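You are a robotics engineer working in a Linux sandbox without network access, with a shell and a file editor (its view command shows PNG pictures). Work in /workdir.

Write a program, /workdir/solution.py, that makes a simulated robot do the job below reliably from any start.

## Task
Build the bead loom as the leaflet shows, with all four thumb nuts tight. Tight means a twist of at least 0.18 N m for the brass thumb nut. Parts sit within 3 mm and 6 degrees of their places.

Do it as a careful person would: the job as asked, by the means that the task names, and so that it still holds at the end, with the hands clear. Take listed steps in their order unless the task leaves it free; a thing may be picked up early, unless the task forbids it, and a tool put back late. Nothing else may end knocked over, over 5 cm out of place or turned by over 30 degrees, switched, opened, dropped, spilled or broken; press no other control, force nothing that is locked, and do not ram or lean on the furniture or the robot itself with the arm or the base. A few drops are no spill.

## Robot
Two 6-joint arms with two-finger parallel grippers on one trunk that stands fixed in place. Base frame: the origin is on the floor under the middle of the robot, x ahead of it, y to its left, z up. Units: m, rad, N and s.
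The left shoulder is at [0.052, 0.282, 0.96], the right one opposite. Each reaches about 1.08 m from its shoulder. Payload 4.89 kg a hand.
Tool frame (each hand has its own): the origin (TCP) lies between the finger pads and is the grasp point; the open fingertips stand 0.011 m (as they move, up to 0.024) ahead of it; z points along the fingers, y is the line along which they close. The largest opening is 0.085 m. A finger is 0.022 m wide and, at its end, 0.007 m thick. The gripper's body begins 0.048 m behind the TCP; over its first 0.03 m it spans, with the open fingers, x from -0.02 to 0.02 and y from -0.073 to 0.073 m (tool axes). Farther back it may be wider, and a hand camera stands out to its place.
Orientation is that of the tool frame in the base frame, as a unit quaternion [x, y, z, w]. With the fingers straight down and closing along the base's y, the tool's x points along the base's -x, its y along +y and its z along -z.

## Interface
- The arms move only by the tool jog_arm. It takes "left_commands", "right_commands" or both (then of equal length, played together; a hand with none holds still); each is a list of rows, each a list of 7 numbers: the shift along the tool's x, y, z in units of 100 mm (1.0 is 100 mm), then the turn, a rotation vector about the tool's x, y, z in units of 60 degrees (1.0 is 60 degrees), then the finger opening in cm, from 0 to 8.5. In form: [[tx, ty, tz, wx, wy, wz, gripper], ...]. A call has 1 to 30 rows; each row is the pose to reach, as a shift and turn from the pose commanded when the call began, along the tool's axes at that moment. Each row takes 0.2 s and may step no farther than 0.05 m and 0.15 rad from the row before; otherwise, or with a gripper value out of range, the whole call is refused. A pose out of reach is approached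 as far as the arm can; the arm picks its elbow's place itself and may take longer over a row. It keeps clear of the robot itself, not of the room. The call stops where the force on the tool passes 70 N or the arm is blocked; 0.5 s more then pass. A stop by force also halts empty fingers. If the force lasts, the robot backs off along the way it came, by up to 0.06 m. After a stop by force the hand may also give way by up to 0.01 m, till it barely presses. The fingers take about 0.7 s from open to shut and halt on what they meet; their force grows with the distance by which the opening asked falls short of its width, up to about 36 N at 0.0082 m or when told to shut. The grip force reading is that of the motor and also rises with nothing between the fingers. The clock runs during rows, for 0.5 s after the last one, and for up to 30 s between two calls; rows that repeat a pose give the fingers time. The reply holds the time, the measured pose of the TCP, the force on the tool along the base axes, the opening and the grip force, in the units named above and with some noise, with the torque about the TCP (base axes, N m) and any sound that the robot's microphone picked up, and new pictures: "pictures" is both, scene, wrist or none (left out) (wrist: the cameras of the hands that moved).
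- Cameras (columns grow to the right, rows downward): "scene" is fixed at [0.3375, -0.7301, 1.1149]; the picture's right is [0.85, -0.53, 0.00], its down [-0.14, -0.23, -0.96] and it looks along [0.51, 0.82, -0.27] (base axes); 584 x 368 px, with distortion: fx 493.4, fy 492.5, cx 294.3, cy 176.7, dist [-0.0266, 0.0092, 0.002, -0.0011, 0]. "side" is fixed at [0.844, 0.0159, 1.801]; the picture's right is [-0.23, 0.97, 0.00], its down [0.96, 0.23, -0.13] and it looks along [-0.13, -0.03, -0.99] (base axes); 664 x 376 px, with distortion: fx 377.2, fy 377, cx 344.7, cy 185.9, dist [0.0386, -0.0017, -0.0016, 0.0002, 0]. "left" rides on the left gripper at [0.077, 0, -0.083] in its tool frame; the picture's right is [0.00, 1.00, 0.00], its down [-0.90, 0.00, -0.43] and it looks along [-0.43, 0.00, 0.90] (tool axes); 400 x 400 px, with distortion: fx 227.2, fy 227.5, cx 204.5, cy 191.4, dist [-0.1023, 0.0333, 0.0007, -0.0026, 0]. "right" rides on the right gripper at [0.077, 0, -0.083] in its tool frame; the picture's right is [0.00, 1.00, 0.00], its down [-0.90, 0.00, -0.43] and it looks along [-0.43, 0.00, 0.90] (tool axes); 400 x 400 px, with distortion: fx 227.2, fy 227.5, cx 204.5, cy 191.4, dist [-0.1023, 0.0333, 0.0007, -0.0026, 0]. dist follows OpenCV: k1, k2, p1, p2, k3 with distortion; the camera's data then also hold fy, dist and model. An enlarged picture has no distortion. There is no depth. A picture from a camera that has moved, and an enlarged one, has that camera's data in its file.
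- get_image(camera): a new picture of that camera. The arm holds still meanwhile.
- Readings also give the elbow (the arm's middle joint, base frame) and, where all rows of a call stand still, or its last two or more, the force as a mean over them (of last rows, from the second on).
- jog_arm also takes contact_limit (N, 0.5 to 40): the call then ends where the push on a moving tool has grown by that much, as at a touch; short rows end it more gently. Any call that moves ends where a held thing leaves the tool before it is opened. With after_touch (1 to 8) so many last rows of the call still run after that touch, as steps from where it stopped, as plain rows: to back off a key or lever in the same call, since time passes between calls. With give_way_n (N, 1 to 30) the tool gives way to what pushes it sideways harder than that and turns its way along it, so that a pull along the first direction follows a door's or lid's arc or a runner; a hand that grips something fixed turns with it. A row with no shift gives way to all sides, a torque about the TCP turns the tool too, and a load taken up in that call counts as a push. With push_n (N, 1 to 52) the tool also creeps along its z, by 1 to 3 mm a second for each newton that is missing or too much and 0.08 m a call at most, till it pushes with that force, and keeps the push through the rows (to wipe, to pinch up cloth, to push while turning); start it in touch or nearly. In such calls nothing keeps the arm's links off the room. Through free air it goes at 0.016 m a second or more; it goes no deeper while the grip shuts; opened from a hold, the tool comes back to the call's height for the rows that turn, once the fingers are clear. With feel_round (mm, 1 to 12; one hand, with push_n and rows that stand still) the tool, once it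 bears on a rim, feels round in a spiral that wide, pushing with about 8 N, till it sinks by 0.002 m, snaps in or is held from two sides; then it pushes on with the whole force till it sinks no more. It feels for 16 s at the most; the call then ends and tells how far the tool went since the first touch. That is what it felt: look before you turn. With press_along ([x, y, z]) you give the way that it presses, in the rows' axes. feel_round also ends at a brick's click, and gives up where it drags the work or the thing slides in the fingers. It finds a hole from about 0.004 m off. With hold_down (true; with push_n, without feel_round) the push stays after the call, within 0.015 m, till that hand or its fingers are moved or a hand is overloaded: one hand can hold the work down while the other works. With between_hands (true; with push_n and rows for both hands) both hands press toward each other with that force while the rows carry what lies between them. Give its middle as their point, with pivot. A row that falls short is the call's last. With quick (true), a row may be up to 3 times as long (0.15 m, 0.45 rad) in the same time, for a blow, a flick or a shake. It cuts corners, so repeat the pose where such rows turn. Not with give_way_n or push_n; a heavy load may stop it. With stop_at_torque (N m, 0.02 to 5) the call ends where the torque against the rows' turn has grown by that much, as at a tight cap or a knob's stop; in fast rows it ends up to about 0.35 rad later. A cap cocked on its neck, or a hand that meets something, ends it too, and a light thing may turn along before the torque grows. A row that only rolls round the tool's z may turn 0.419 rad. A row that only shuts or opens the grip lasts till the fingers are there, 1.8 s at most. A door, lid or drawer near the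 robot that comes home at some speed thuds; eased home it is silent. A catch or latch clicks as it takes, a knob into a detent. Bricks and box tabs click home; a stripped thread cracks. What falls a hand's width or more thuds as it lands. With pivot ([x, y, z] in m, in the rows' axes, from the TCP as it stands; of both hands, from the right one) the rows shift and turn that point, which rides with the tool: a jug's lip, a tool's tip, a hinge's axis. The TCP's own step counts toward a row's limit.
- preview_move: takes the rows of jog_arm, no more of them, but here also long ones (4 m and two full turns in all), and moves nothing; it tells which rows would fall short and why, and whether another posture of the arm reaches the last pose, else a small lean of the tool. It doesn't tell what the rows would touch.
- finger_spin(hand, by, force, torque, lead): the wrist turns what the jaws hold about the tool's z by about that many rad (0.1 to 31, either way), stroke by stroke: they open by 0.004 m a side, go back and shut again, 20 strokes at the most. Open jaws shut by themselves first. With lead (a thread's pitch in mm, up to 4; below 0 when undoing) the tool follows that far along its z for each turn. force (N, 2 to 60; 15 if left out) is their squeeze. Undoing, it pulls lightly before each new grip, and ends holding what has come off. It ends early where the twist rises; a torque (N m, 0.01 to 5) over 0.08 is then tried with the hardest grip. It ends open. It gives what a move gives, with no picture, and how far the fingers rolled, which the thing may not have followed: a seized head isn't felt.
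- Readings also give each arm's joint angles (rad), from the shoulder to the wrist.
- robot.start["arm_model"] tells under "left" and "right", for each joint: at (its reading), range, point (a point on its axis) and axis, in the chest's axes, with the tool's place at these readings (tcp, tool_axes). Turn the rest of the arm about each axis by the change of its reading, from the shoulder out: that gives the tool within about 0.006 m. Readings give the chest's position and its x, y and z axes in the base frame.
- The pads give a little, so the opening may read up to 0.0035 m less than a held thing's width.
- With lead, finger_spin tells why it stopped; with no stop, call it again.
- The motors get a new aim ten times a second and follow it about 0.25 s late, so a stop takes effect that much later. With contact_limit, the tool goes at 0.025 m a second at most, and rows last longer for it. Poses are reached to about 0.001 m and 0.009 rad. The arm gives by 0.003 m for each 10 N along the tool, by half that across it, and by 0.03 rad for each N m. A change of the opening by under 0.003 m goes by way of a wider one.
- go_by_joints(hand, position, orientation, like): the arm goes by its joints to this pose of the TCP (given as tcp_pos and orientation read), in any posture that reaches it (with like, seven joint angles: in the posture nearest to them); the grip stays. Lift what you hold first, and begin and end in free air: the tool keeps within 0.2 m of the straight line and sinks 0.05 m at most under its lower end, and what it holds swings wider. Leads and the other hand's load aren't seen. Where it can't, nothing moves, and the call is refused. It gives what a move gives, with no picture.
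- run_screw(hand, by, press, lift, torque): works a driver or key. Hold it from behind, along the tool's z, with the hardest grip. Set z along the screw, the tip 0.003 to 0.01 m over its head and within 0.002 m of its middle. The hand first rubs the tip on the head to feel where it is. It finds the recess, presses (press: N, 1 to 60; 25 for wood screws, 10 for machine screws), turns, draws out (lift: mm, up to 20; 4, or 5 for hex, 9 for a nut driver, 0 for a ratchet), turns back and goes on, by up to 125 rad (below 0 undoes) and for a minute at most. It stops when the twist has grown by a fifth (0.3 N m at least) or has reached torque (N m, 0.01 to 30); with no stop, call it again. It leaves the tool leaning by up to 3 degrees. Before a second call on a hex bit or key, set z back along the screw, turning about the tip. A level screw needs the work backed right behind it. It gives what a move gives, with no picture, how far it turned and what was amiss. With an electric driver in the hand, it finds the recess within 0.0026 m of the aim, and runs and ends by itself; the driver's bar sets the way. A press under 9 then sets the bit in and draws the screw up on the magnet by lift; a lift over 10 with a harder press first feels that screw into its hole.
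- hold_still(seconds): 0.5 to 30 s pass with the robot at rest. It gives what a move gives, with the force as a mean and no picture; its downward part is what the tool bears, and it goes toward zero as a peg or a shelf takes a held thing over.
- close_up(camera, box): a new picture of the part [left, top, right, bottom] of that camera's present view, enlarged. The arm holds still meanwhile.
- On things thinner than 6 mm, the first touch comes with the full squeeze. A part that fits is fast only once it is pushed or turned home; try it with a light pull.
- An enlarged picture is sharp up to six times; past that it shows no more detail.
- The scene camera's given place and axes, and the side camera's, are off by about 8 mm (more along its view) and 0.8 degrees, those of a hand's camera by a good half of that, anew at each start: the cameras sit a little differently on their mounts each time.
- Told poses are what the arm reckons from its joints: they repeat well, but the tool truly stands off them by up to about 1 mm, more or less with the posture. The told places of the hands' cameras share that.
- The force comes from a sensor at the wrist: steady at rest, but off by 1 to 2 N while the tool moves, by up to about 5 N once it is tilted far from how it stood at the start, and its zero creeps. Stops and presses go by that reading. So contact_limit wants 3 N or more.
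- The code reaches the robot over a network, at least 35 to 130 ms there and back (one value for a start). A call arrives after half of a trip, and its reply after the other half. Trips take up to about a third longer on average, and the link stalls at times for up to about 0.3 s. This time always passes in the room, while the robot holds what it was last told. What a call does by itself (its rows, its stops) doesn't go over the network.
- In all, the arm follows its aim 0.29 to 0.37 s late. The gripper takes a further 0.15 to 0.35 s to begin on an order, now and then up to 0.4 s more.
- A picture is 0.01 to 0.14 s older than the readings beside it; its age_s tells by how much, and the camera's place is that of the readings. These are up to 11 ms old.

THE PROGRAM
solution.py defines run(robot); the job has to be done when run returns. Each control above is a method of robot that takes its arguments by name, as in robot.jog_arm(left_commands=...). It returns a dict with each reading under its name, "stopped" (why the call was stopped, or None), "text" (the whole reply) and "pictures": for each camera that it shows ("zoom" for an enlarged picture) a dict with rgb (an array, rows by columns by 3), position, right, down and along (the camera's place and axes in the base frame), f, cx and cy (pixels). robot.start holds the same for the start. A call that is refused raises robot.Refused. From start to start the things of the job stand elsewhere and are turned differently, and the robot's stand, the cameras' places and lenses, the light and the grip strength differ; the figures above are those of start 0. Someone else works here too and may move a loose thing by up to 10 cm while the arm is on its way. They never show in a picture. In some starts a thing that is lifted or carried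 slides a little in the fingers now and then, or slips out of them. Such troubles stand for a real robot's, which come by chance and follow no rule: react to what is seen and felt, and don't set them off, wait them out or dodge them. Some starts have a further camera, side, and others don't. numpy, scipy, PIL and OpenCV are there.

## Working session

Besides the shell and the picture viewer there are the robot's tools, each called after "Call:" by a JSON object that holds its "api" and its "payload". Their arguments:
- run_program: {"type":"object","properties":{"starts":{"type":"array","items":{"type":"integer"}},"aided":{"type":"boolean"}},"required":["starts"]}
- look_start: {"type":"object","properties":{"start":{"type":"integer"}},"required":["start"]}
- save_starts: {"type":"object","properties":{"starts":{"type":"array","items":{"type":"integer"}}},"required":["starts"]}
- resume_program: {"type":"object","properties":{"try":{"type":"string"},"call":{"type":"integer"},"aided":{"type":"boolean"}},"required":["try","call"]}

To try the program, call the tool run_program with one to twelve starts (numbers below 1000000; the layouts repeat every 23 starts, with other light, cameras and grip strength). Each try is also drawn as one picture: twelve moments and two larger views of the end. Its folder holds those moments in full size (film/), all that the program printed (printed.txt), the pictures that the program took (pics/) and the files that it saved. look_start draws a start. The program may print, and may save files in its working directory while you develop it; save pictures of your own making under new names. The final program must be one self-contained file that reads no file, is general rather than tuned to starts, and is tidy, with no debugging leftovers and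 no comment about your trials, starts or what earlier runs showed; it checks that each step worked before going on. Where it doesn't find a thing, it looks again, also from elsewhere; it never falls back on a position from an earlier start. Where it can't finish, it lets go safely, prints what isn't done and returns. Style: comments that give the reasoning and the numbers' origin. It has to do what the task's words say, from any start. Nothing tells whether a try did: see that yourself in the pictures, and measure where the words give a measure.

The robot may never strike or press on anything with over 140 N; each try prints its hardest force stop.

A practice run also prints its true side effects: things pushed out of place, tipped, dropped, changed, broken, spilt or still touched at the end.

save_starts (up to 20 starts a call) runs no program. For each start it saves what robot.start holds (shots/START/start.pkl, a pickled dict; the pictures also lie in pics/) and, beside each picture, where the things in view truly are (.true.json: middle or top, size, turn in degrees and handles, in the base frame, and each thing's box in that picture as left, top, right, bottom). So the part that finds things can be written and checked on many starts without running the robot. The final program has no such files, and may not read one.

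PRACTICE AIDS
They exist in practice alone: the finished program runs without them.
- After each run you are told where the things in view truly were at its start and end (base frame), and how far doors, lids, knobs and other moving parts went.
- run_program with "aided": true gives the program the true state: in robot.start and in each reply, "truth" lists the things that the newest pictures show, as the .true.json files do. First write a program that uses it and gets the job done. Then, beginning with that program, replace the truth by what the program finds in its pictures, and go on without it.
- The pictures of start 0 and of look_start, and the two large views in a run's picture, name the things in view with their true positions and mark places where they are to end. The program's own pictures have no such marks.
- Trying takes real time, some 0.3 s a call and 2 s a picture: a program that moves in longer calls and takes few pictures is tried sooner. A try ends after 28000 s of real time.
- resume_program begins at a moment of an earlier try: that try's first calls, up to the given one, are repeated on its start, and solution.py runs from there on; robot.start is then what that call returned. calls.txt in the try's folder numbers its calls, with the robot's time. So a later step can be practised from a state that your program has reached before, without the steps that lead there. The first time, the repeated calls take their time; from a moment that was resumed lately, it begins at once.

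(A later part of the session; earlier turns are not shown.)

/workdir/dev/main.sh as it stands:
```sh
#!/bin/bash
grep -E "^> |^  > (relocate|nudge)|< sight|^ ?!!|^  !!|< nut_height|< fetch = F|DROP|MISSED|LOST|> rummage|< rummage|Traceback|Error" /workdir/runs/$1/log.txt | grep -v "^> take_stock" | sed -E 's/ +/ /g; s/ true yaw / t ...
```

Call:
{"api": "run_program", "payload": {"starts": [239,252], "aided": true}}

```text
start 239: the program ran to its end; ended at 1058 s after 499 calls; force stops 0; side effects: none; picture: runs/041_start239/film.png
truly, at the start (base frame, m): bead loom base middle [0.925, 0.075, 0.792], turned -90.0 degrees; teal bead dish middle [0.734, 0.177, 0.759], turned 35.0 degrees; notched loom side middle [0.86, 0.265, 0.775], turned 0.0 degrees; loom cap rail middle [0.86, -0.115, 0.762], turned 0.0 degrees; warp roller middle [0.935, 0.384, 0.766], turned -90.0 degrees; coil bar middle [0.935, -0.231, 0.766], turned -90.0 degrees; notched loom side middle [0.781, 0.466, 0.748], turned -180.0 degrees; loom cap rail middle [0.86, -0.165, 0.762], turned 0.0 degrees; warp roller middle [0.8, 0.384, 0.766], turned -90.0 degrees; coil bar middle [0.8, -0.231, 0.766], turned -90.0 degrees; brass thumb nut middle [0.874, 0.339, 0.757], turned 111.0 degrees; brass thumb nut middle [0.686, -0.093, 0.751], turned -98.0 degrees; brass thumb nut middle [0.701, -0.25, 0.757], turned -162.0 degrees; brass thumb nut middle [0.707, -0.004, 0.757], turned -115.0 degrees; blue bead board middle [0.86, 0.075, 0.753], turned -90.0 degrees
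truly, at the end (base frame, m): bead loom base middle [0.775, 0.068, 0.792], turned -91.0 degrees; teal bead dish middle [0.775, 0.069, 0.776], turned -91.0 degrees; notched loom side middle [0.815, 0.067, 0.792], turned -91.0 degrees; loom cap rail middle [0.735, 0.069, 0.821], turned 89.0 degrees; warp roller middle [0.778, 0.18, 0.791], turned -91.0 degrees; coil bar middle [0.774, -0.013, 0.811], turned -91.0 degrees; notched loom side middle [0.735, 0.069, 0.792], turned 89.0 degrees; loom cap rail middle [0.815, 0.067, 0.821], turned 89.0 degrees; warp roller middle [0.774, -0.044, 0.791], turned -91.0 degrees; coil bar middle [0.777, 0.147, 0.811], turned -91.0 degrees; brass thumb nut middle [0.813, 0.017, 0.833], turned -129.0 degrees; brass thumb nut middle [0.736, 0.119, 0.833], turned 70.0 degrees; brass thumb nut middle [0.816, 0.117, 0.833], turned -7.0 degrees; brass thumb nut middle [0.733, 0.019, 0.833], turned 41.0 degrees
Trouble: the left arm was stopped (stopped in row 13 (left hand): the held thing left the tool; the commanded pose is now the measured one).
The loom is built and all four nuts are tight.
t 1058.4 calls 500 cpu 75

start 252: the program ran to its end; ended at 1033 s after 447 calls; force stops 0; side effects: none; picture: runs/041_start252/film.png
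truly, at the start (base frame, m): bead loom base middle [0.925, -0.025, 0.792], turned -90.0 degrees; teal bead dish middle [0.767, 0.003, 0.759], turned 1.0 degrees; notched loom side middle [0.86, 0.165, 0.775], turned 0.0 degrees; loom cap rail middle [0.86, -0.215, 0.762], turned 0.0 degrees; warp roller middle [0.935, 0.284, 0.766], turned -90.0 degrees; coil bar middle [0.935, -0.331, 0.766], turned -90.0 degrees; notched loom side middle [0.945, 0.377, 0.765], turned -2.0 degrees; loom cap rail middle [0.86, -0.265, 0.762], turned 0.0 degrees; warp roller middle [0.8, 0.284, 0.766], turned -90.0 degrees; coil bar middle [0.8, -0.331, 0.766], turned -90.0 degrees; brass thumb nut middle [0.679, -0.154, 0.747], turned 96.0 degrees; brass thumb nut middle [0.752, -0.402, 0.747], turned -10.0 degrees; brass thumb nut middle [0.687, 0.173, 0.751], turned -23.0 degrees; brass thumb nut middle [0.687, -0.318, 0.751], turned -116.0 degrees
truly, at the end (base frame, m): bead loom base middle [0.805, -0.019, 0.792], turned -90.0 degrees; teal bead dish middle [0.805, -0.019, 0.776], turned -90.0 degrees; notched loom side middle [0.765, -0.019, 0.792], turned -90.0 degrees; loom cap rail middle [0.765, -0.019, 0.821], turned 90.0 degrees; warp roller middle [0.805, -0.131, 0.791], turned -90.0 degrees; coil bar middle [0.807, 0.061, 0.811], turned -90.0 degrees; notched loom side middle [0.845, -0.019, 0.792], turned -90.0 degrees; loom cap rail middle [0.845, -0.02, 0.821], turned 90.0 degrees; warp roller middle [0.807, 0.093, 0.791], turned -90.0 degrees; coil bar middle [0.806, -0.099, 0.811], turned -90.0 degrees; brass thumb nut middle [0.845, 0.031, 0.833], turned -132.0 degrees; brass thumb nut middle [0.765, -0.069, 0.833], turned 140.0 degrees; brass thumb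 nut middle [0.765, 0.031, 0.833], turned 70.0 degrees; brass thumb nut middle [0.845, -0.069, 0.833], turned 19.0 degrees
Trouble: the right arm was stopped (stopped in row 10 (right hand): the held thing left the tool; the commanded pose is now the measured one).
Trouble: the nut is not where it was expected.
Trouble: the right arm was stopped (stopped in row 8 (right hand): the held thing left the tool; the commanded pose is now the measured one).
The loom is built and all four nuts are tight.
t 1033.0 calls 448 cpu 69
```

```bash
cd /workdir; ls -la --time-style=full-iso runs/041_start239 runs/041_start252 | cut -c30-140; ls runs | tail -4; uptime; ps aux --sort=-%cpu | head -5 | cut -c1-160; python3 dev/fk.py | head -3
```

```text
  4096 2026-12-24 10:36:45.267193663 +0000 .
  4096 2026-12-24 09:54:22.939100743 +0000 ..
450256 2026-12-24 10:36:00.051192011 +0000 calls.pkl
  9994 1970-01-01 00:00:00.000000000 +0000 calls.txt
  4096 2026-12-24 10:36:45.059193656 +0000 film
873721 1970-01-01 00:00:00.000000000 +0000 film.png
 71648 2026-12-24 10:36:00.026546039 +0000 log.txt
  4096 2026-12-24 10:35:36.926397896 +0000 pics
   214 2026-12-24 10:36:00.023192010 +0000 printed.txt
117793 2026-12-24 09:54:22.843100740 +0000 solution.py



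  4096 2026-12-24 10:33:45.631187098 +0000 .
  4096 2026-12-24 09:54:22.939100743 +0000 ..
398580 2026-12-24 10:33:02.643185526 +0000 calls.pkl
  8973 1970-01-01 00:00:00.000000000 +0000 calls.txt
  4096 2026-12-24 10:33:45.591187096 +0000 film
456523 1970-01-01 00:00:00.000000000 +0000 film.png
 65401 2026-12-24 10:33:02.596441045 +0000 log.txt
 12288 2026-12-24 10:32:42.210279460 +0000 pics
   405 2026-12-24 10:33:02.591185525 +0000 printed.txt
117793 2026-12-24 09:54:22.943100743 +0000 solution.py
038_start252
039_start239
041_start239
041_start252
 10:37:06 up 19:09,  0 users,  load average: 0.01, 0.02, 0.03
USER       PID %CPU %MEM    VSZ   RSS TTY      STAT START   TIME COMMAND
root      9817  0.6  0.0      0     0 ?        I    06:48   1:25 [kdamond.0]
root         1  0.3  0.3  68256 15460 ?        S<Ll Dec23   3:46 /process_api --firecracker-init --addr 0.0.0.0:2024 --max-ws-buffer-size 32768 --block-local-co
root     11728  0.0  0.0      0     0 ?        I    10:33   0:00 [kworker/1:0-virtio_vsock]
041_start239 board [0.86, 0.075] max 0.552 at call 35 pan -0.49
041_start252 board [0.86, -0.025] max 0.531 at call 4 pan -0.34
[[0.06  0.42  0.96 ]
```

```bash
cd /workdir; dev/main.sh 041_start239 130; echo; dev/main.sh 041_start252 130
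```

```text
> free_hands
> move_base T[774.5 70.4 749.9]/90.1/0.0
 < sight = T[734.8 177.9 758.9]/35.1/0.0 err [ 0.8 0.9 -0.1] ty 35.0 tilt 0
 < sight = T[728.9 558.5 748.9]/-0.1/0.0 err [ 0.9 0.5 -0.1] ty 0.0 tilt 0
> move_base T[774.5 70.4 749.9]/90.1/0.0
 < sight = T[706.4 -2.6 756.9]/5.9/0.0 err [-0.6 1.4 -0.1] ty -115.0 tilt 0
 < sight = T[ 720.6 -321.9 746.9]/-13.0/0.0 err [ 0.6 1.1 -0.1] ty -131.0 tilt 0
> move_base T[774.5 70.4 749.9]/90.1/0.0
 > relocate [left base@[924.8 75.6 749.9] yaw 90.0 tilt 0.0 s=0.80 err [-0.2 0.6 -0.1] ty -90.0 tilt 0 cost 0.00 lean 0.00]
 < sight = T[925.5 75.7 749.9]/90.0/0.0 err [ 0.5 0.7 -0.1] ty -90.0 tilt 0
 < sight = T[773.9 69.5 749.9]/89.1/0.0 err [-0.1 0.5 -0.1] ty -91.0 tilt 0
> relocate [left dish@[728.9 558.5 748.9] yaw -0.1 tilt 0.0 s=0.86 err [ 0.9 0.5 -0.1] ty 0.0 tilt 0 cost 0.96 lean 0.45]
 < sight = T[728.8 558.4 748.9]/-0.4/0.0 err [ 0.8 0.4 -0.1] ty 0.0 tilt 0
 < sight = T[948.9 538.4 748.9]/90.0/0.0 err [-0.1 1.4 -0.1] ty 90.0 tilt 0
> fetch [left dish@[948.9 538.4 748.9] yaw 90.0 tilt 0.0 s=0.86 err [-0.1 1.4 -0.1] ty 90.0 tilt 0 cost 0.15 lean 0.00]
 < sight = T[948.8 538.4 748.9]/89.8/0.0 err [-0.2 1.4 -0.1] ty 90.0 tilt 0
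> insert [left dish@[948.8 538.4 748.9] yaw 89.8 tilt 0.0 s=0.86 err [ -0.2 1.4 -12.1] ty 90.0 tilt 0 cost 0.15 lean 0.00] 0
> fetch [left side@[859.9 264.9 774.9] yaw 0.0 tilt 0.0 s=0.79 err [-0.1 -0.1 -0.1] ty 0.0 tilt 0 cost 0.00 lean 0.00]
 < sight = T[859.9 264.9 774.9]/0.1/0.0 err [-0.1 -0.1 -0.1] ty 0.0 tilt 0
> insert [left side@[859.9 264.9 774.9] yaw 0.1 tilt 0.0 s=0.79 err [ -0.1 -0.1 -12.1] ty 0.0 tilt 0 cost 0.00 lean 0.00] 1
> stand_up [left side@[781. 466.1 747.9] yaw 0.3 tilt 90.0 s=0.85 err [-0. 0.1 -0.1] ty -180.0 tilt 90 cost 0.85 lean 0.00] [right
 < sight = T[781.1 466.8 747.9]/0.4/90.0 err [ 0.1 0.8 -0.1] ty -180.0 tilt 90
> fetch [left roller@[933.8 383.9 765.9] yaw 0.0 tilt 0.0 s=0.77 err [-1.2 -0.1 -0.1] ty -90.0 tilt 15 cost 0.00 lean 0.00]
 < sight = T[935.3 384.2 765.9]/0.1/0.0 err [ 0.3 0.2 -0.1] ty -90.0 tilt 15
> insert [left roller@[935.3 384.2 765.9] yaw 0.1 tilt 0.0 s=0.77 err [ 0.3 0.2 -12.1] ty -90.0 tilt 19 cost 0.00 lean 0.00] 3
 !! the left arm was stopped (stopped in row 13 (left hand): the held thing left the tool; the commanded pose is now the measured 
> free_hands
> fetch [left roller@[799.9 383.8 765.9] yaw -0.0 tilt 0.0 s=0.88 err [-0.1 -0.2 -0.1] ty -90.0 tilt 15 cost 0.38 lean 0.00]
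 < sight = T[800.3 384.3 765.9]/-0.1/0.0 err [ 0.3 0.3 -0.1] ty -90.0 tilt 15
> insert [left roller@[800.3 384.3 765.9] yaw -0.1 tilt 0.0 s=0.88 err [ 0.3 0.3 -11.1] ty -90.0 tilt 15 cost 0.38 lean 0.00] 3
> fetch [left roller@[874.4 193.9 760.7] yaw 146.9 tilt 0.0 s=0.76 err [-0.6 0.9 -0.3] ty -123.0 tilt 13 cost 0.08 lean 0.00]
 < sight = T[874.9 193.2 760.7]/146.6/0.0 err [-0.1 0.2 -0.3] ty -123.0 tilt 13
> insert [left roller@[874.9 193.2 760.7] yaw 146.6 tilt 0.0 s=0.76 err [ 0.9 0.2 -11.3] ty -124.0 tilt 14 cost 0.08 lean 0.00] 4
> fetch [right coil bar@[ 935.1 -229. 765.9] yaw 4.8 tilt 0.0 s=0.60 err [ 0.1 2. -0.1] ty -90.0 tilt 15 cost 0.00 lean 0.00]
 < sight = T[ 934.8 -229.7 765.9]/0.0/0.0 err [-0.2 1.3 -0.1] ty -90.0 tilt 15
> insert [right coil bar@[ 934.8 -229.7 765.9] yaw 0.0 tilt 0.0 s=0.60 err [ -0.2 2.3 -11.1] ty -90.0 tilt 14 cost 0.00 lean 0.00]
> fetch [right coil bar@[ 799.4 -229.7 765.9] yaw 0.3 tilt 0.0 s=0.67 err [-0.6 1.3 -0.1] ty -90.0 tilt 15 cost 0.00 lean 0.00]
 < sight = T[ 799.8 -229.7 765.9]/-0.0/0.0 err [-0.2 1.3 -0.1] ty -90.0 tilt 15
> insert [right coil bar@[ 799.8 -229.7 765.9] yaw -0.0 tilt 0.0 s=0.67 err [ -0.2 1.3 -12.1] ty -90.0 tilt 17 cost 0.00 lean 0.00
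> fetch [right rail@[ 859.9 -164. 761.9] yaw 0.1 tilt 0.0 s=0.73 err [-0.1 1. -0.1] ty 0.0 tilt 0 cost 0.00 lean 0.00]
 < sight = T[ 859.8 -163.9 761.9]/-0.0/0.0 err [-0.2 1.1 -0.1] ty 0.0 tilt 0
> insert [right rail@[ 859.8 -163.9 761.9] yaw -0.0 tilt 0.0 s=0.73 err [ -0.2 2.1 -13.1] ty 0.0 tilt 0 cost 0.00 lean 0.00] 7
> fetch [right rail@[ 859.7 -114. 761.9] yaw 0.1 tilt 0.0 s=0.89 err [-0.3 1. -0.1] ty 0.0 tilt 0 cost 0.00 lean 0.00]
 < sight = T[ 859.7 -113.8 761.9]/0.1/0.0 err [-0.3 1.2 -0.1] ty 0.0 tilt 0
> insert [right rail@[ 859.7 -113.8 761.9] yaw 0.1 tilt 0.0 s=0.89 err [ -0.3 1.2 -13.1] ty 0.0 tilt 0 cost 0.00 lean 0.00] 8
> fetch [left nut@[873.8 338.5 756.9] yaw 1.4 tilt 0.0 s=0.86 err [-0.2 -0.5 -0.1] ty 111.0 tilt 0 cost 0.00 lean 0.00]
 < sight = T[874. 339. 756.9]/11.0/0.0 err [ 0. -0. -0.1] ty 111.0 tilt 0
> start_nut [left nut@[874. 339. 756.9] yaw 11.0 tilt 0.0 s=0.86 err [ 1. 1. -12.1] ty 110.0 tilt 0 cost 0.00 lean 0.00] 9
 < nut_height = -0.0002 
> relocate [right nut@[ 700.2 -249. 756.9] yaw -2.7 tilt 0.0 s=0.92 err [-0.8 1. -0.1] ty -162.0 tilt 0 cost 0.00 lean 0.00]
 < sight = T[ 700.8 -249.2 756.9]/36.9/0.0 err [-0.2 0.8 -0.1] ty -162.0 tilt 0
 < sight = T[ 720.2 -201.4 756.9]/2.1/0.0 err [ 0.2 1.6 -0.1] ty -161.0 tilt 0
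> fetch [left nut@[ 720.2 -201.4 756.9] yaw 2.1 tilt 0.0 s=0.92 err [ 0.2 1.6 -0.1] ty -161.0 tilt 0 cost 0.00 lean 0.00]
 < sight = T[ 720.4 -202.6 756.9]/7.9/0.0 err [ 0.4 0.4 -0.1] ty -161.0 tilt 0
> start_nut [left nut@[ 720.4 -202.6 756.9] yaw 7.9 tilt 0.0 s=0.92 err [ 0.4 0.4 -12.1] ty -162.0 tilt 1 cost 0.00 lean 0.00] 10
 < nut_height = -0.0002 
> fetch [right nut@[ 719.6 -321.6 746.9] yaw 9.3 tilt 0.0 s=0.88 err [-0.4 1.4 -0.1] ty -131.0 tilt 0 cost 0.00 lean 0.00]
 < sight = T[ 721.2 -321.6 746.9]/-2.7/0.0 err [ 1.2 1.4 -0.1] ty -131.0 tilt 0
> start_nut [right nut@[ 721.2 -321.6 746.9] yaw -2.7 tilt 0.0 s=0.88 err [ 1.2 1.4 -12.1] ty -131.0 tilt 1 cost 0.00 lean 0.00] 1
 < nut_height = 0.0002 
> relocate [right nut@[685.4 -91.4 750.8] yaw -87.4 tilt 43.7 s=0.84 err [0.4 1.6 0.8] ty -100.0 tilt 45 cost 0.22 lean 0.61]
 < sight = T[683.8 -91.3 751.3]/-89.9/45.2 err [-1.2 1.7 1.3] ty -100.0 tilt 45
 < sight = T[ 720.8 -121. 756.9]/-7.0/0.0 err [-0.2 1. -0.1] ty -75.0 tilt 0
> fetch [right nut@[ 720.8 -121. 756.9] yaw -7.0 tilt 0.0 s=0.84 err [-0.2 1. -0.1] ty -75.0 tilt 0 cost 0.00 lean 0.00]
 < sight = T[ 720.2 -120.9 756.9]/6.9/0.0 err [-0.8 1.1 -0.1] ty -75.0 tilt 0
> start_nut [right nut@[ 720.2 -120.9 756.9] yaw 6.9 tilt 0.0 s=0.84 err [ 0.2 1.1 -12.1] ty -76.0 tilt 1 cost 0.00 lean 0.00] 12
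 < nut_height = 0.0003 
> free_hands

> free_hands
> move_base T[804.4 -19.4 749.9]/90.0/0.0
 < sight = T[767.1 2. 758.9]/1.0/0.0 err [ 0.1 -1. -0.1] ty 1.0 tilt 0
 < sight = T[749.3 394.5 748.9]/0.0/0.0 err [ 0.3 -0.5 -0.1] ty 0.0 tilt 0
> move_base T[804.4 -19.4 749.9]/90.0/0.0
 > relocate [right base@[924.6 -25.6 749.9] yaw 90.1 tilt 0.0 s=0.81 err [-0.4 -0.6 -0.1] ty -90.0 tilt 0 cost 0.00 lean 0.00]
 < sight = T[924.7 -25.3 749.9]/90.0/0.0 err [-0.3 -0.3 -0.1] ty -90.0 tilt 0
 < sight = T[803.8 -19.6 749.9]/90.6/0.0 err [-0.2 0.4 -0.1] ty -90.0 tilt 0
> fetch [left dish@[749.3 394.5 748.9] yaw 0.0 tilt 0.0 s=0.94 err [ 0.3 -0.5 -0.1] ty 0.0 tilt 0 cost 0.00 lean 0.00]
 < sight = T[749.4 394.6 748.9]/-0.0/0.0 err [ 0.4 -0.4 -0.1] ty 0.0 tilt 0
> insert [left dish@[749.4 394.6 748.9] yaw -0.0 tilt 0.0 s=0.94 err [ 0.4 -0.4 -12.1] ty 0.0 tilt 0 cost 0.00 lean 0.00] 0
> fetch [left side@[944.6 375.4 764.9] yaw -1.8 tilt 0.0 s=0.84 err [-0.4 -1.6 -0.1] ty -2.0 tilt 0 cost 0.12 lean 0.00]
 < sight = T[944.8 375.7 764.9]/-1.7/0.0 err [-0.2 -1.3 -0.1] ty -2.0 tilt 0
> insert [left side@[944.8 375.7 764.9] yaw -1.7 tilt 0.0 s=0.84 err [ -0.2 -0.3 -12.1] ty -2.0 tilt 0 cost 0.12 lean 0.00] 1
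> fetch [left side@[859.6 163.9 774.9] yaw -0.0 tilt 0.0 s=0.86 err [-0.4 -1.1 -0.1] ty 0.0 tilt 0 cost 0.00 lean 0.00]
 < sight = T[859.3 164. 774.9]/-0.0/0.0 err [-0.7 -1. -0.1] ty 0.0 tilt 0
> insert [left side@[859.3 164. 774.9] yaw -0.0 tilt 0.0 s=0.86 err [ -0.7 -1. -12.1] ty 0.0 tilt 0 cost 0.00 lean 0.00] 2
> fetch [left roller@[799.6 283.1 765.9] yaw -0.3 tilt 0.0 s=0.89 err [-0.4 -0.9 -0.1] ty -90.0 tilt 15 cost 0.00 lean 0.00]
 < sight = T[799.9 283.2 765.9]/-0.2/0.0 err [-0.1 -0.8 -0.1] ty -90.0 tilt 15
> insert [left roller@[799.9 283.2 765.9] yaw -0.2 tilt 0.0 s=0.89 err [ -0.1 -0.8 -11.1] ty -90.0 tilt 15 cost 0.00 lean 0.00] 4
> fetch [left roller@[933.5 282.6 765.9] yaw -0.0 tilt 0.0 s=0.82 err [-1.5 -1.4 -0.1] ty -90.0 tilt 15 cost 0.00 lean 0.00]
 < sight = T[934.9 283.1 765.9]/-0.1/0.0 err [-0.1 -0.9 -0.1] ty -90.0 tilt 15
> insert [left roller@[934.9 283.1 765.9] yaw -0.1 tilt 0.0 s=0.82 err [ -0.1 0.1 -12.1] ty -90.0 tilt 14 cost 0.00 lean 0.00] 3
> fetch [right coil bar@[ 934.3 -331.1 765.9] yaw 0.1 tilt 0.0 s=0.59 err [-0.7 -0.1 -0.1] ty -90.0 tilt 15 cost 0.00 lean 0.00]
 < sight = T[ 935.2 -331.2 765.9]/0.0/0.0 err [ 0.2 -0.2 -0.1] ty -90.0 tilt 15
> insert [right coil bar@[ 935.2 -331.2 765.9] yaw 0.0 tilt 0.0 s=0.59 err [ 0.2 0.8 -12.1] ty -90.0 tilt 13 cost 0.00 lean 0.00] 
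> fetch [right coil bar@[ 799.4 -330.9 765.9] yaw -0.2 tilt 0.0 s=0.66 err [-0.6 0.1 -0.1] ty -90.0 tilt 15 cost 0.00 lean 0.00]
 < sight = T[ 800.1 -331.1 765.9]/0.0/0.0 err [ 0.1 -0.1 -0.1] ty -90.0 tilt 15
> insert [right coil bar@[ 800.1 -331.1 765.9] yaw 0.0 tilt 0.0 s=0.66 err [ 0.1 -0.1 -12.1] ty -90.0 tilt 19 cost 0.00 lean 0.00]
> fetch [right rail@[ 860. -265.5 761.9] yaw -0.0 tilt 0.0 s=0.87 err [-0. -0.5 -0.1] ty 0.0 tilt 0 cost 0.00 lean 0.00]
 < sight = T[ 859.9 -265.3 761.9]/0.0/0.0 err [-0.1 -0.3 -0.1] ty 0.0 tilt 0
> insert [right rail@[ 859.9 -265.3 761.9] yaw 0.0 tilt 0.0 s=0.87 err [ -0.1 0.7 -12.1] ty 0.0 tilt 0 cost 0.00 lean 0.00] 7
> fetch [right rail@[ 859.9 -215.4 761.9] yaw 0.0 tilt 0.0 s=0.97 err [-0.1 -0.4 -0.1] ty 0.0 tilt 0 cost 0.00 lean 0.00]
 < sight = T[ 860.2 -215.1 761.9]/-0.0/0.0 err [ 0.2 -0.1 -0.1] ty 0.0 tilt 0
> insert [right rail@[ 860.2 -215.1 761.9] yaw -0.0 tilt 0.0 s=0.97 err [ 0.2 0.9 -13.1] ty 0.0 tilt 0 cost 0.00 lean 0.00] 8
> fetch [left nut@[ 678.6 -154.3 746.9] yaw -1.5 tilt 0.0 s=0.90 err [-0.4 -0.3 -0.1] ty 96.0 tilt 0 cost 0.00 lean 0.00]
 < sight = T[ 678.3 -154.4 746.9]/-1.7/0.0 err [-0.7 -0.4 -0.1] ty 96.0 tilt 0
> start_nut [left nut@[ 678.3 -154.4 746.9] yaw -1.7 tilt 0.0 s=0.90 err [ -0.7 -1.4 -11.1] ty 96.0 tilt 1 cost 0.00 lean 0.00] 10
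 < nut_height = -0.0002 
> fetch [right nut@[ 751.8 -402.1 746.9] yaw -8.9 tilt 0.0 s=0.92 err [-0.2 -0.1 -0.1] ty -10.0 tilt 0 cost 0.00 lean 0.00]
 < sight = T[ 752.2 -402.3 746.9]/-8.8/0.0 err [ 0.2 -0.3 -0.1] ty -10.0 tilt 0
> start_nut [right nut@[ 752.2 -402.3 746.9] yaw -8.8 tilt 0.0 s=0.92 err [ -0.8 -0.3 -12.1] ty -9.0 tilt 0 cost 0.00 lean 0.00] 9
 !! the right arm was stopped (stopped in row 10 (right hand): the held thing left the tool; the commanded pose is now the measure
> free_hands
> fetch [right nut@[ 811.7 -438.6 746.9] yaw 2.6 tilt 0.0 s=0.83 err [-1.3 3.4 -0.1] ty 123.0 tilt 180 cost 0.70 lean 0.00]
 < sight = T[ 813.4 -442.7 746.9]/5.2/0.0 err [ 0.4 -0.7 -0.1] ty 123.0 tilt 180
< fetch = False 
> relocate [left nut@[686.3 172.4 751.4] yaw -87.6 tilt 48.8 s=0.88 err [-0.7 -0.6 0.4] ty -22.0 tilt 49 cost 0.75 lean 0.55]
 < sight = T[683.5 172.3 752.5]/-91.1/49.4 err [-3.5 -0.7 1.5] ty -22.0 tilt 49
 < sight = T[720.8 174.3 756.9]/-0.2/0.0 err [-0.2 -0.7 -0.1] ty -31.0 tilt 0
> fetch [right nut@[720.8 174.3 756.9] yaw -0.2 tilt 0.0 s=0.88 err [-0.2 -0.7 -0.1] ty -31.0 tilt 0 cost 0.00 lean 0.00]
 !! the nut is not where it was expected
> free_hands
> fetch [right nut@[ 811.6 -440.1 746.9] yaw -8.2 tilt 0.0 s=0.70 err [-1.4 1.9 -0.1] ty 123.0 tilt 180 cost 0.00 lean 0.00]
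 < sight = T[ 813.3 -441.8 746.9]/4.3/0.0 err [ 0.3 0.2 -0.1] ty 123.0 tilt 180
< fetch = False 
> relocate [right nut@[ 686.4 -318.1 751.6] yaw -82.4 tilt 49.4 s=0.90 err [ 0.4 -0.1 0.6] ty -119.0 tilt 51 cost 0.22 lean 0.71]
 < sight = T[ 684.2 -317.8 751.9]/-85.2/52.7 err [-1.8 0.2 0.9] ty -119.0 tilt 51
 < sight = T[ 718.9 -324.9 756.9]/-5.1/0.0 err [ 0.9 0.1 -0.1] ty -136.0 tilt 0
> fetch [right nut@[ 718.9 -324.9 756.9] yaw -5.1 tilt 0.0 s=0.90 err [ 0.9 0.1 -0.1] ty -136.0 tilt 0 cost 0.00 lean 0.00]
 < sight = T[ 718.3 -325. 756.9]/9.2/0.0 err [ 0.3 -0. -0.1] ty -136.0 tilt 0
> start_nut [right nut@[ 718.3 -325. 756.9] yaw 9.2 tilt 0.0 s=0.90 err [ -0.7 1. -12.1] ty -136.0 tilt 0 cost 0.00 lean 0.00] 9
 < nut_height = 0.0003 
> fetch [left nut@[787.7 157.1 756.9] yaw -1.2 tilt 0.0 s=0.90 err [-0.3 -0.9 -0.1] ty -43.0 tilt 0 cost 0.30 lean 0.00]
 < sight = T[787.9 157.8 756.9]/1.9/0.0 err [-0.1 -0.2 -0.1] ty -43.0 tilt 0
> start_nut [left nut@[787.9 157.8 756.9] yaw 1.9 tilt 0.0 s=0.90 err [ -0.1 -1.2 -12.1] ty -43.0 tilt 0 cost 0.30 lean 0.00] 12
 < nut_height = -0.0001 
> relocate [right nut@[ 813.3 -441.8 746.9] yaw 4.3 tilt 180.0 s=0.70 err [ 0.3 0.2 -0.1] ty 123.0 tilt 180 cost 1.42 lean 0.92]
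 < sight = T[ 813.2 -442.7 746.9]/-1.9/0.0 err [ 0.2 -0.7 -0.1] ty 123.0 tilt 180
 !! the right arm was stopped (stopped in row 8 (right hand): the held thing left the tool; the commanded pose is now the measured
> free_hands
> fetch [right nut@[ 850.7 -480.3 746.9] yaw -11.5 tilt 0.0 s=0.93 err [-0.3 0.7 -0.1] ty -26.0 tilt 0 cost 0.30 lean 0.00]
 < sight = T[ 851.3 -480.9 746.9]/-3.0/0.0 err [ 0.3 0.1 -0.1] ty -26.0 tilt 0
> start_nut [right nut@[ 851.3 -480.9 746.9] yaw -3.0 tilt 0.0 s=0.93 err [ 0.3 0.1 -12.1] ty -26.0 tilt 1 cost 0.30 lean 0.00] 11
 < nut_height = 0.0002 
> free_hands
```

```bash
cd /workdir; for r in 041_start239 041_start252 039_start239 038_start252 037_start251 037_start473 037_start462; do echo $r $(stat -c %y runs/$r/solution.py | cut -c12-19) $(ls --time-style=+%T -ltr runs/$r/pics | awk 'NR==2{a=$6} NR==40{m=$6} {b=$6} END{print a,m,b}') $(stat -c %y runs/$r/printed.txt | cut -c12-19); done; ls runs | grep -E "^04"
```

```text
041_start239 09:54:22 00:00:00 00:00:00 00:00:00 10:36:00
041_start252 09:54:22 00:00:00 00:00:00 00:00:00 10:33:02
039_start239 09:45:56 09:47:37
038_start252 09:37:45 00:00:00 00:00:00 09:42:39
037_start251 08:58:35 00:00:00 00:00:00 00:00:00 09:27:53
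037_start473 08:57:37 00:00:00 00:00:00 00:00:00 09:29:10
037_start462 08:58:38 00:00:00 00:00:00 00:00:00 09:24:21
041_start239
041_start252ls: cannot access 'runs/039_start239/pics': No such file or directory
```

```bash
cd /workdir; for r in $(ls runs | grep -E "^03[3-9]"); do echo $r $(stat -c %y runs/$r/solution.py | cut -c12-19) $(stat -c %y runs/$r/printed.txt | cut -c12-19) $(wc -l < runs/$r/calls.txt); done | sort -k3
```

```text
033_start60 06:55:31 06:58:50 475
034_start49 07:01:53 07:26:00 346
034_start53 07:01:53 07:31:13 412
034_start55 07:01:54 07:32:06 453
034_start58 07:01:53 07:33:08 490
034_start52 07:02:37 07:34:50 558
034_start59 07:02:37 07:36:05 550
035_start231 07:48:43 08:13:08 390
035_start230 07:48:04 08:13:20 368
035_start232 07:48:04 08:13:42 375
035_start22 07:48:03 08:14:03 369
035_start21 07:48:42 08:14:52 404
035_start20 07:48:03 08:15:29 401
036_start248 08:17:06 08:43:42 352
036_start236 08:18:19 08:44:16 362
036_start235 08:17:40 08:44:45 373
036_start244 08:18:19 08:45:26 380
036_start240 08:17:42 08:45:31 395
036_start245 08:18:16 08:46:16 410
036_start246 08:17:43 08:47:14 419
036_start234 08:17:08 08:48:57 447
036_start247 08:17:40 08:49:00 454
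036_start238 08:17:07 08:49:07 478
036_start249 08:17:08 08:51:46 505
036_start241 08:18:16 08:53:15 526
037_start252 08:57:43 09:05:58 141
037_start239 08:56:49 09:14:02 285
037_start462 08:58:38 09:24:21 311
037_start250 08:58:25 09:25:28 347
037_start251 08:58:35 09:27:53 382
037_start233 08:57:44 09:28:27 376
037_start243 08:58:33 09:28:37 390
037_start473 08:57:37 09:29:10 417
037_start237 08:56:48 09:30:38 397
037_start242 08:56:48 09:30:40 412
037_start469 08:56:49 09:32:47 467
037_start472 08:57:43 09:35:10 479
038_start252 09:37:45 09:42:39 144
039_start239 09:45:56 09:47:37 38
```

```bash
cd /workdir; cat src/c_vision.py
```

```text
# ---------------------------------------------------------------- pictures
# Mean and spread of each material's colour, measured against the felt in the same picture, which
# cancels exposure and colour cast: redness ln(R/G), yellowness -ln(B/G) - 1.3 redness, ln brightness.
MATERIALS = {
    "felt": ((0.0, 0.0, -0.1), (0.06, 0.05, 0.4)),
    "teal": ((-0.5, 0.9, 0.0), (0.25, 0.35, 0.5)),
    "brass": ((0.36, 0.52, 0.3), (0.09, 0.14, 0.55)),
    "dark": ((0.35, -0.1, -0.35), (0.1, 0.055, 0.55)),
    "wood": ((0.36, 0.06, 0.5), (0.035, 0.03, 0.27)),
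    "table": ((0.295, 0.105, 0.4), (0.025, 0.03, 0.4)),
    "steel": ((0.16, 0.02, 0.4), (0.04, 0.04, 0.35)),
    "black": ((0.17, 0.03, -1.2), (0.07, 0.07, 0.4)),
}


class Thing:
    """A shape at a pose; `support` is the share of its visible edges that the last fit found in the pictures."""

    def __init__(self, shape, frame, support=0.0):
        self.shape, self.frame, self.support = shape, frame, support

    @property
    def position(self):
        return self.frame[:3, 3]

    @property
    def summit(self):
        return apply(self.frame, self.shape.corners)[:, 2].max()

    def distance(self, points):
        return box_distance(apply(inverse(self.frame), points), self.shape.solids)

    def hit(self, starts, ends):
        back = inverse(self.frame)
        return first_hit(apply(back, starts), apply(back, ends), self.shape.solids)

    def top(self, points):
        """Height of the thing's top at each point of a plan; 0 beside it."""
        feet = points * [1, 1, 0]
        return 1 - self.hit(feet + Z, feet)

    def overlap(self, others):
        """The greatest share of its surface that lies in or on one of the others."""
        skin = apply(self.frame, self.shape.skin)
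        return max((other.distance(skin) < MM).mean() for other in others)

    def room(self, obstacles, enough=0.02):
        """The least distance to any of the obstacles, up to `enough`; below 0 where they overlap."""
        least = enough
        for other in obstacles:
            frame, low, high = inverse(other.frame) @ self.frame, other.shape.low - least, other.shape.high + least
            corners = apply(frame, self.shape.corners)
            if (corners.min(axis=0) > high).any() or (corners.max(axis=0) < low).any():
                continue
            points = apply(frame, self.shape.skin)
            near = ((points > low) & (points < high)).all(axis=1)
            if near.any():
                least = min(least, box_distance(points[near], other.shape.solids).min())
            if least < 0:
                break
        return least


class Camera:
    """What is learnt of a camera: the correction of its told pose, and the colour that felt has in it."""

    def __init__(self):
        self.frame, self.felt = np.eye(4), None

    def learn_felt(self, views):
        blueness = np.concatenate([view.blueness for view in views])
        colours = np.concatenate([view.colours for view in views])
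        self.felt = np.median(colours[blueness > np.percentile(blueness, 95) - 0.12], axis=0)


class View:
    def __init__(self, picture, camera=None, hands=()):
        self.rgb = np.ascontiguousarray(picture["rgb"])
        self.image = self.rgb.astype(np.float32)
        axes = np.column_stack([picture[k] for k in ("right", "down", "along")])
        self.told = pose(picture["position"], Rotation.from_matrix(axes).as_matrix())
        self.focal = np.array([picture["f"], picture.get("fy", picture["f"])], float)
        self.centre = np.array([picture["cx"], picture["cy"]], float)
        self.dist = np.array(picture.get("dist", np.zeros(5)), float)
        self.size = np.array(self.rgb.shape[1::-1])
        self.camera, self.hands = camera or Camera(), list(hands)

    @property
    def frame(self):
        return self.told @ self.camera.frame

    @property
    def eye(self):
        return self.frame[:3, 3]

    @cached_property
    def colours(self):
        red, green, blue = np.log(cv2.GaussianBlur(self.image, (0, 0), 0.8) + 4).transpose(2, 0, 1)
        return np.stack([red - green, green - blue - 1.3 * (red - green), (red + green + blue) / 3], axis=-1)

    @cached_property
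    def blueness(self):
        """About 0.5 higher on felt than on wood, and 0.2 higher than on grey, teal or the arms' light blue."""
        return -self.colours[..., 0] - self.colours[..., 1]

    @cached_property
    def materials(self):
        """For each material, how likely each pixel is to show it."""
        colours = self.colours - self.camera.felt
        felt = np.abs(colours[..., :2]).sum(axis=2) < 0.1
        if felt.mean() > 0.01:
            colours[..., 2] -= np.median(colours[felt, 2])
        odds = {name: np.exp(-0.5 * (((colours - np.float32(mean)) / np.float32(spread)) ** 2).sum(axis=2))
                / np.float32(np.prod(spread) ** 0.5) for name, (mean, spread) in MATERIALS.items()}
        total = sum(odds.values()) + 0.02
        return {name: value / total for name, value in odds.items()}

    def project(self, points):
        local = apply(inverse(self.frame), points)
        depth = np.maximum(local[..., 2], 1e-3)
        x, y = np.clip(local[..., 0] / depth, -3, 3), np.clip(local[..., 1] / depth, -3, 3)
        k1, k2, p1, p2, k3 = self.dist
        r2 = x * x + y * y
        radial = 1 + r2 * (k1 + r2 * (k2 + r2 * k3))
        bent = np.stack([x * radial + 2 * p1 * x * y + p2 * (r2 + 2 * x * x),
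                         y * radial + p1 * (r2 + 2 * y * y) + 2 * p2 * x * y], axis=-1)
        return bent * self.focal + self.centre

    def sample(self, image, pixels):
        return cv2.remap(image, pixels.astype(np.float32), None, cv2.INTER_LINEAR)

    def shows(self, points, things):
        """Whether points lie in the picture and are hidden by none of the things."""
        pixels = self.project(points)
        seen = ((pixels > 3) & (pixels < self.size - 4)).all(axis=1)
        for thing in things:
            if seen.any():
                back = inverse(thing.frame)
                seen[seen] = first_hit(apply(back, points[seen]), apply(back, self.eye), thing.shape.cores) == 1
        return seen

    def uncovered(self, things):
        """A picture that is 0 on the hands and on these things and 1 elsewhere."""
        mask = np.ones(self.rgb.shape[:2], np.float32)
        for thing in (*self.hands, *things):
            for box in thing.shape.solids:
                corners = apply(thing.frame, list(itertools.product(*box.T)))
                if apply(inverse(self.frame), corners)[:, 2].min() > 0:
                    cv2.fillConvexPoly(mask, cv2.convexHull(np.int32(np.round(self.project(corners)))), 0)
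        return mask

    def surprise(self, material, things):
        """For each pixel, how far away the nearest of the things is (0 for none), and by how much
        a material is likelier there than that thing's own."""
        columns, rows = np.meshgrid(*(np.arange(0.5, size, 2) for size in self.size))
        flat = (np.stack([columns, rows], axis=-1).reshape(-1, 1, 2) - self.centre) / self.focal
        rays = unit(np.insert(cv2.undistortPoints(flat, np.eye(3), self.dist)[:, 0], 2, 1, axis=1))
        depths = np.array([thing.hit(self.eye[None], apply(self.frame, rays)) for thing in things])
        depths = depths.reshape(-1, *rows.shape).repeat(2, axis=1).repeat(2, axis=2)
        sought, depth = self.materials[material], np.float32(depths.min(axis=0))
        expected = np.choose(depths.argmin(axis=0), [self.materials.get(t.shape.material, sought) for t in things])
        return depth * (depth < 1) * self.uncovered([]), sought - expected


class Edges:
    """The visible edge points of a thing in one view, and the picture's edges within `reach` across each of them."""

    def __init__(self, view, thing, blockers, reach):
        self.view, self.thing = view, thing
        self.reach = max(reach * view.focal[0] / np.linalg.norm(view.eye - thing.position), 1.5)  # in pixels
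        edges = thing.shape.edges_from(apply(inverse(thing.frame), view.eye))
        self.points, tangents, outward = edges[:, view.shows(apply(thing.frame, edges[0]), blockers)]
        self.lengthwise = np.abs(tangents[:, 0]) > 0.99
        if len(self.points):
            probes = self.points + MM * np.array([0 * tangents, tangents, outward])
            self.pixels, ahead, beside = view.project(apply(thing.frame, probes))
            along = unit(ahead - self.pixels)
            self.across = along[:, ::-1] * [-1, 1]
            self.scan(along, np.sign(((beside - self.pixels) * self.across).sum(axis=1)))

    def scan(self, along, outside):
        """Find, every half pixel across the model's edges, whether there is an edge, how clear, and just where."""
        view, material = self.view, self.thing.shape.material
        offsets = np.arange(-np.ceil(self.reach) - 1.5, np.ceil(self.reach) + 1.6, 0.5)
        line = self.pixels[:, None] + offsets[:, None] * self.across[:, None]
        profile = np.mean([view.sample(view.image, line + t * along[:, None]) for t in (-1.2, 0, 1.2)], axis=0)
        light = (profile / 255) ** 1.8  # the lens blurs light, not the gamma-coded grey values
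        size = np.linalg.norm(light[:, 3:] - light[:, :-3], axis=2)
        left, middle, right = size[:, :-2], size[:, 1:-1], size[:, 2:]
        # Shadows and wood grain change the brightness alone, so a change of hue counts for more.
        ratio = np.log(profile[:, 4:-1] + 12) - np.log(profile[:, 1:-4] + 12)
        shade = ratio.mean(axis=2, keepdims=True)
        self.strength = np.sqrt(shade[..., 0] ** 2 + 4 * ((ratio - shade) ** 2).sum(axis=2))
        self.strength *= (middle >= left) & (middle > right)
        self.appeal = np.sqrt(np.minimum(self.strength, 0.6))
        if material in ("teal", "brass", "steel"):  # where the part's own colour ends, or else the felt begins
            share = view.sample(-view.materials["felt"] if material == "steel" else view.materials[material], line)
            self.appeal *= 1 + 3 * np.maximum((share[:, :-5] - share[:, 5:]) * outside[:, None], 0)
        self.offsets = (offsets[5:] + offsets[:-5]) / 2
        self.exact = self.offsets + 0.25 * np.clip((left - right) / np.minimum(left - 2 * middle + right, -1e-9), -1, 1)

    def motion(self):
        """How far the points have moved across their edges since the scan, in pixels, and the derivatives
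        of that by six motions of the thing and six of the camera."""
        view, world = self.view, apply(self.thing.frame, self.points)
        probes = view.project(world + 1e-4 * np.array([0 * X, X, Y, Z])[:, None])
        slope = ((probes[1:] - probes[0]) * self.across).sum(axis=2).T / 1e-4
        local = -slope @ view.frame[:3, :3]
        derivatives = np.hstack([slope, np.cross(world - self.thing.position, slope),
                                 local, np.cross(apply(inverse(view.frame), world), local)])
        return ((probes[0] - self.pixels) * self.across).sum(axis=1), derivatives

    def votes(self, motions):
        """For each of many motions of the thing, how well its edges then lie on the picture's."""
        nearness = np.exp(-0.5 * ((self.offsets[:, None] - self.offsets) / max(0.7, self.reach / 10)) ** 2)
        table = np.pad(np.float32((self.appeal[:, None] * nearness).max(axis=2)), ((0, 0), (1, 1)))
        columns = np.rint(2 * (self.motion()[1][:, :6] @ motions.T - self.offsets[0]) + 1).astype(int)
        return np.take_along_axis(table, np.clip(columns, 0, table.shape[1] - 1), axis=1).sum(axis=0)

    @cached_property
    def matches(self):
        """Offset and strength of the likeliest edge for each point."""
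        best = (self.appeal * np.exp(-0.5 * (self.offsets / (0.8 * self.reach)) ** 2)).argmax(axis=1)
        return self.exact[np.arange(len(best)), best], self.strength[np.arange(len(best)), best]


SAMPLES = np.random.default_rng(0).uniform(-1, 1, (1500, 6)) * np.linspace(0, 1, 1500)[:, None] ** 0.2


def fit(thing, views, freedom, reaches, others=(), pads=None):
    """Move a thing until its model edges lie on the pictures' edges.

    `freedom` is the spread allowed about the starting pose: three shifts and three turns, along the base axes
    or as a 6 x 6 matrix whose columns are the free motions. Parts have many parallel edges close together,
    so a vote among motions up to the first of the `reaches` (mm) comes first; robust Gauss-Newton steps follow
    for the others. Given `pads`, a view and the finger pads in it, the views' camera is corrected too.
    """
    def scan(reach):
        found = [Edges(view, thing, [thing, *view.hands, *others], reach * MM) for view in views]
        return [edges for edges in found if len(edges.points)]

    def move(step):
        thing.frame = pose(thing.position + step[:3], turn(step[3:6]) @ thing.frame[:3, :3])

    camera, basis = views[0].camera, np.diag([0] * 6 + [5 * MM] * 3 + [0.01] * 3) * bool(pads)
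    basis[:6, :6] = freedom = np.diag(freedom) if np.ndim(freedom) == 1 else freedom
    sway = np.linalg.norm(freedom[:3], axis=0) + np.linalg.norm(freedom[3:], axis=0) * thing.shape.high[0]
    motions = SAMPLES * np.minimum(2, reaches[0] * MM / (sway + 1e-9)) @ freedom.T
    move(motions[np.argmax(sum(edges.votes(motions) for edges in scan(1.4 * reaches[0])))])
    moved = np.zeros(12)
    for reach in reaches[1:]:
        found = scan(reach) + (4 * [Edges(*pads, [], 0.7 * MM)] if pads else [])
        for _ in range(3):
            normal, gradient, hits, count = np.eye(12), -moved.copy(), np.zeros(2), np.zeros(2)
            for edges in found:
                (offsets, strength), (done, derivatives) = edges.matches, edges.motion()
                derivatives[:, :6] *= edges.thing is thing
                miss, jacobian = (offsets - done) / edges.reach, derivatives @ basis / edges.reach
                weight = 4 * np.clip((strength - 0.04) / 0.3, 0, 1) / (1 + (miss / 0.3) ** 2) ** 2
                normal += jacobian.T @ (jacobian * weight[:, None])
                gradient += jacobian.T @ (miss * weight)
                if edges.thing is thing:
                    hits += np.bincount(edges.lengthwise, (strength > 0.08) & (np.abs(miss) < 0.67), 2)
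                    count += np.bincount(edges.lengthwise, minlength=2)
            step = np.linalg.solve(normal, gradient)
            moved += step
            step = basis @ step
            move(step)
            camera.frame = camera.frame @ pose(step[6:9], turn(step[9:]))
            # Long edges match wherever the part is along its length, so the others must agree by themselves.
            overall = hits.sum() / max(count.sum(), 20)
            thing.support = min(overall, (hits[0] + 8 * overall) / (count[0] + 8))


def find_pads(view, pads):
    """Shift a hand camera's mount until the pads' flanks lie on two light stripes in its picture."""
    light = np.ascontiguousarray(view.colours[..., 2])
    points, _, _, outward = pads.shape.rows.transpose(1, 0, 2)
    pairs = apply(inverse(view.told) @ pads.frame, np.stack([points - 1.2 * MM * outward, points + MM * outward]))
    shifts = np.array(list(itertools.product(range(-14, 15), repeat=3))) * MM
    inside, outside = (view.sample(light, view.project(apply(view.frame, row - shifts[:, None]))) for row in pairs)
    # The flank is evenly lit and about half as light again as the black rubber and plastic beside it.
    score = np.clip(inside - outside, -0.1, 0.35).mean(axis=1) - 0.5 * inside.std(axis=1)
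    view.camera.frame = pose(shifts[score.argmax()])
```

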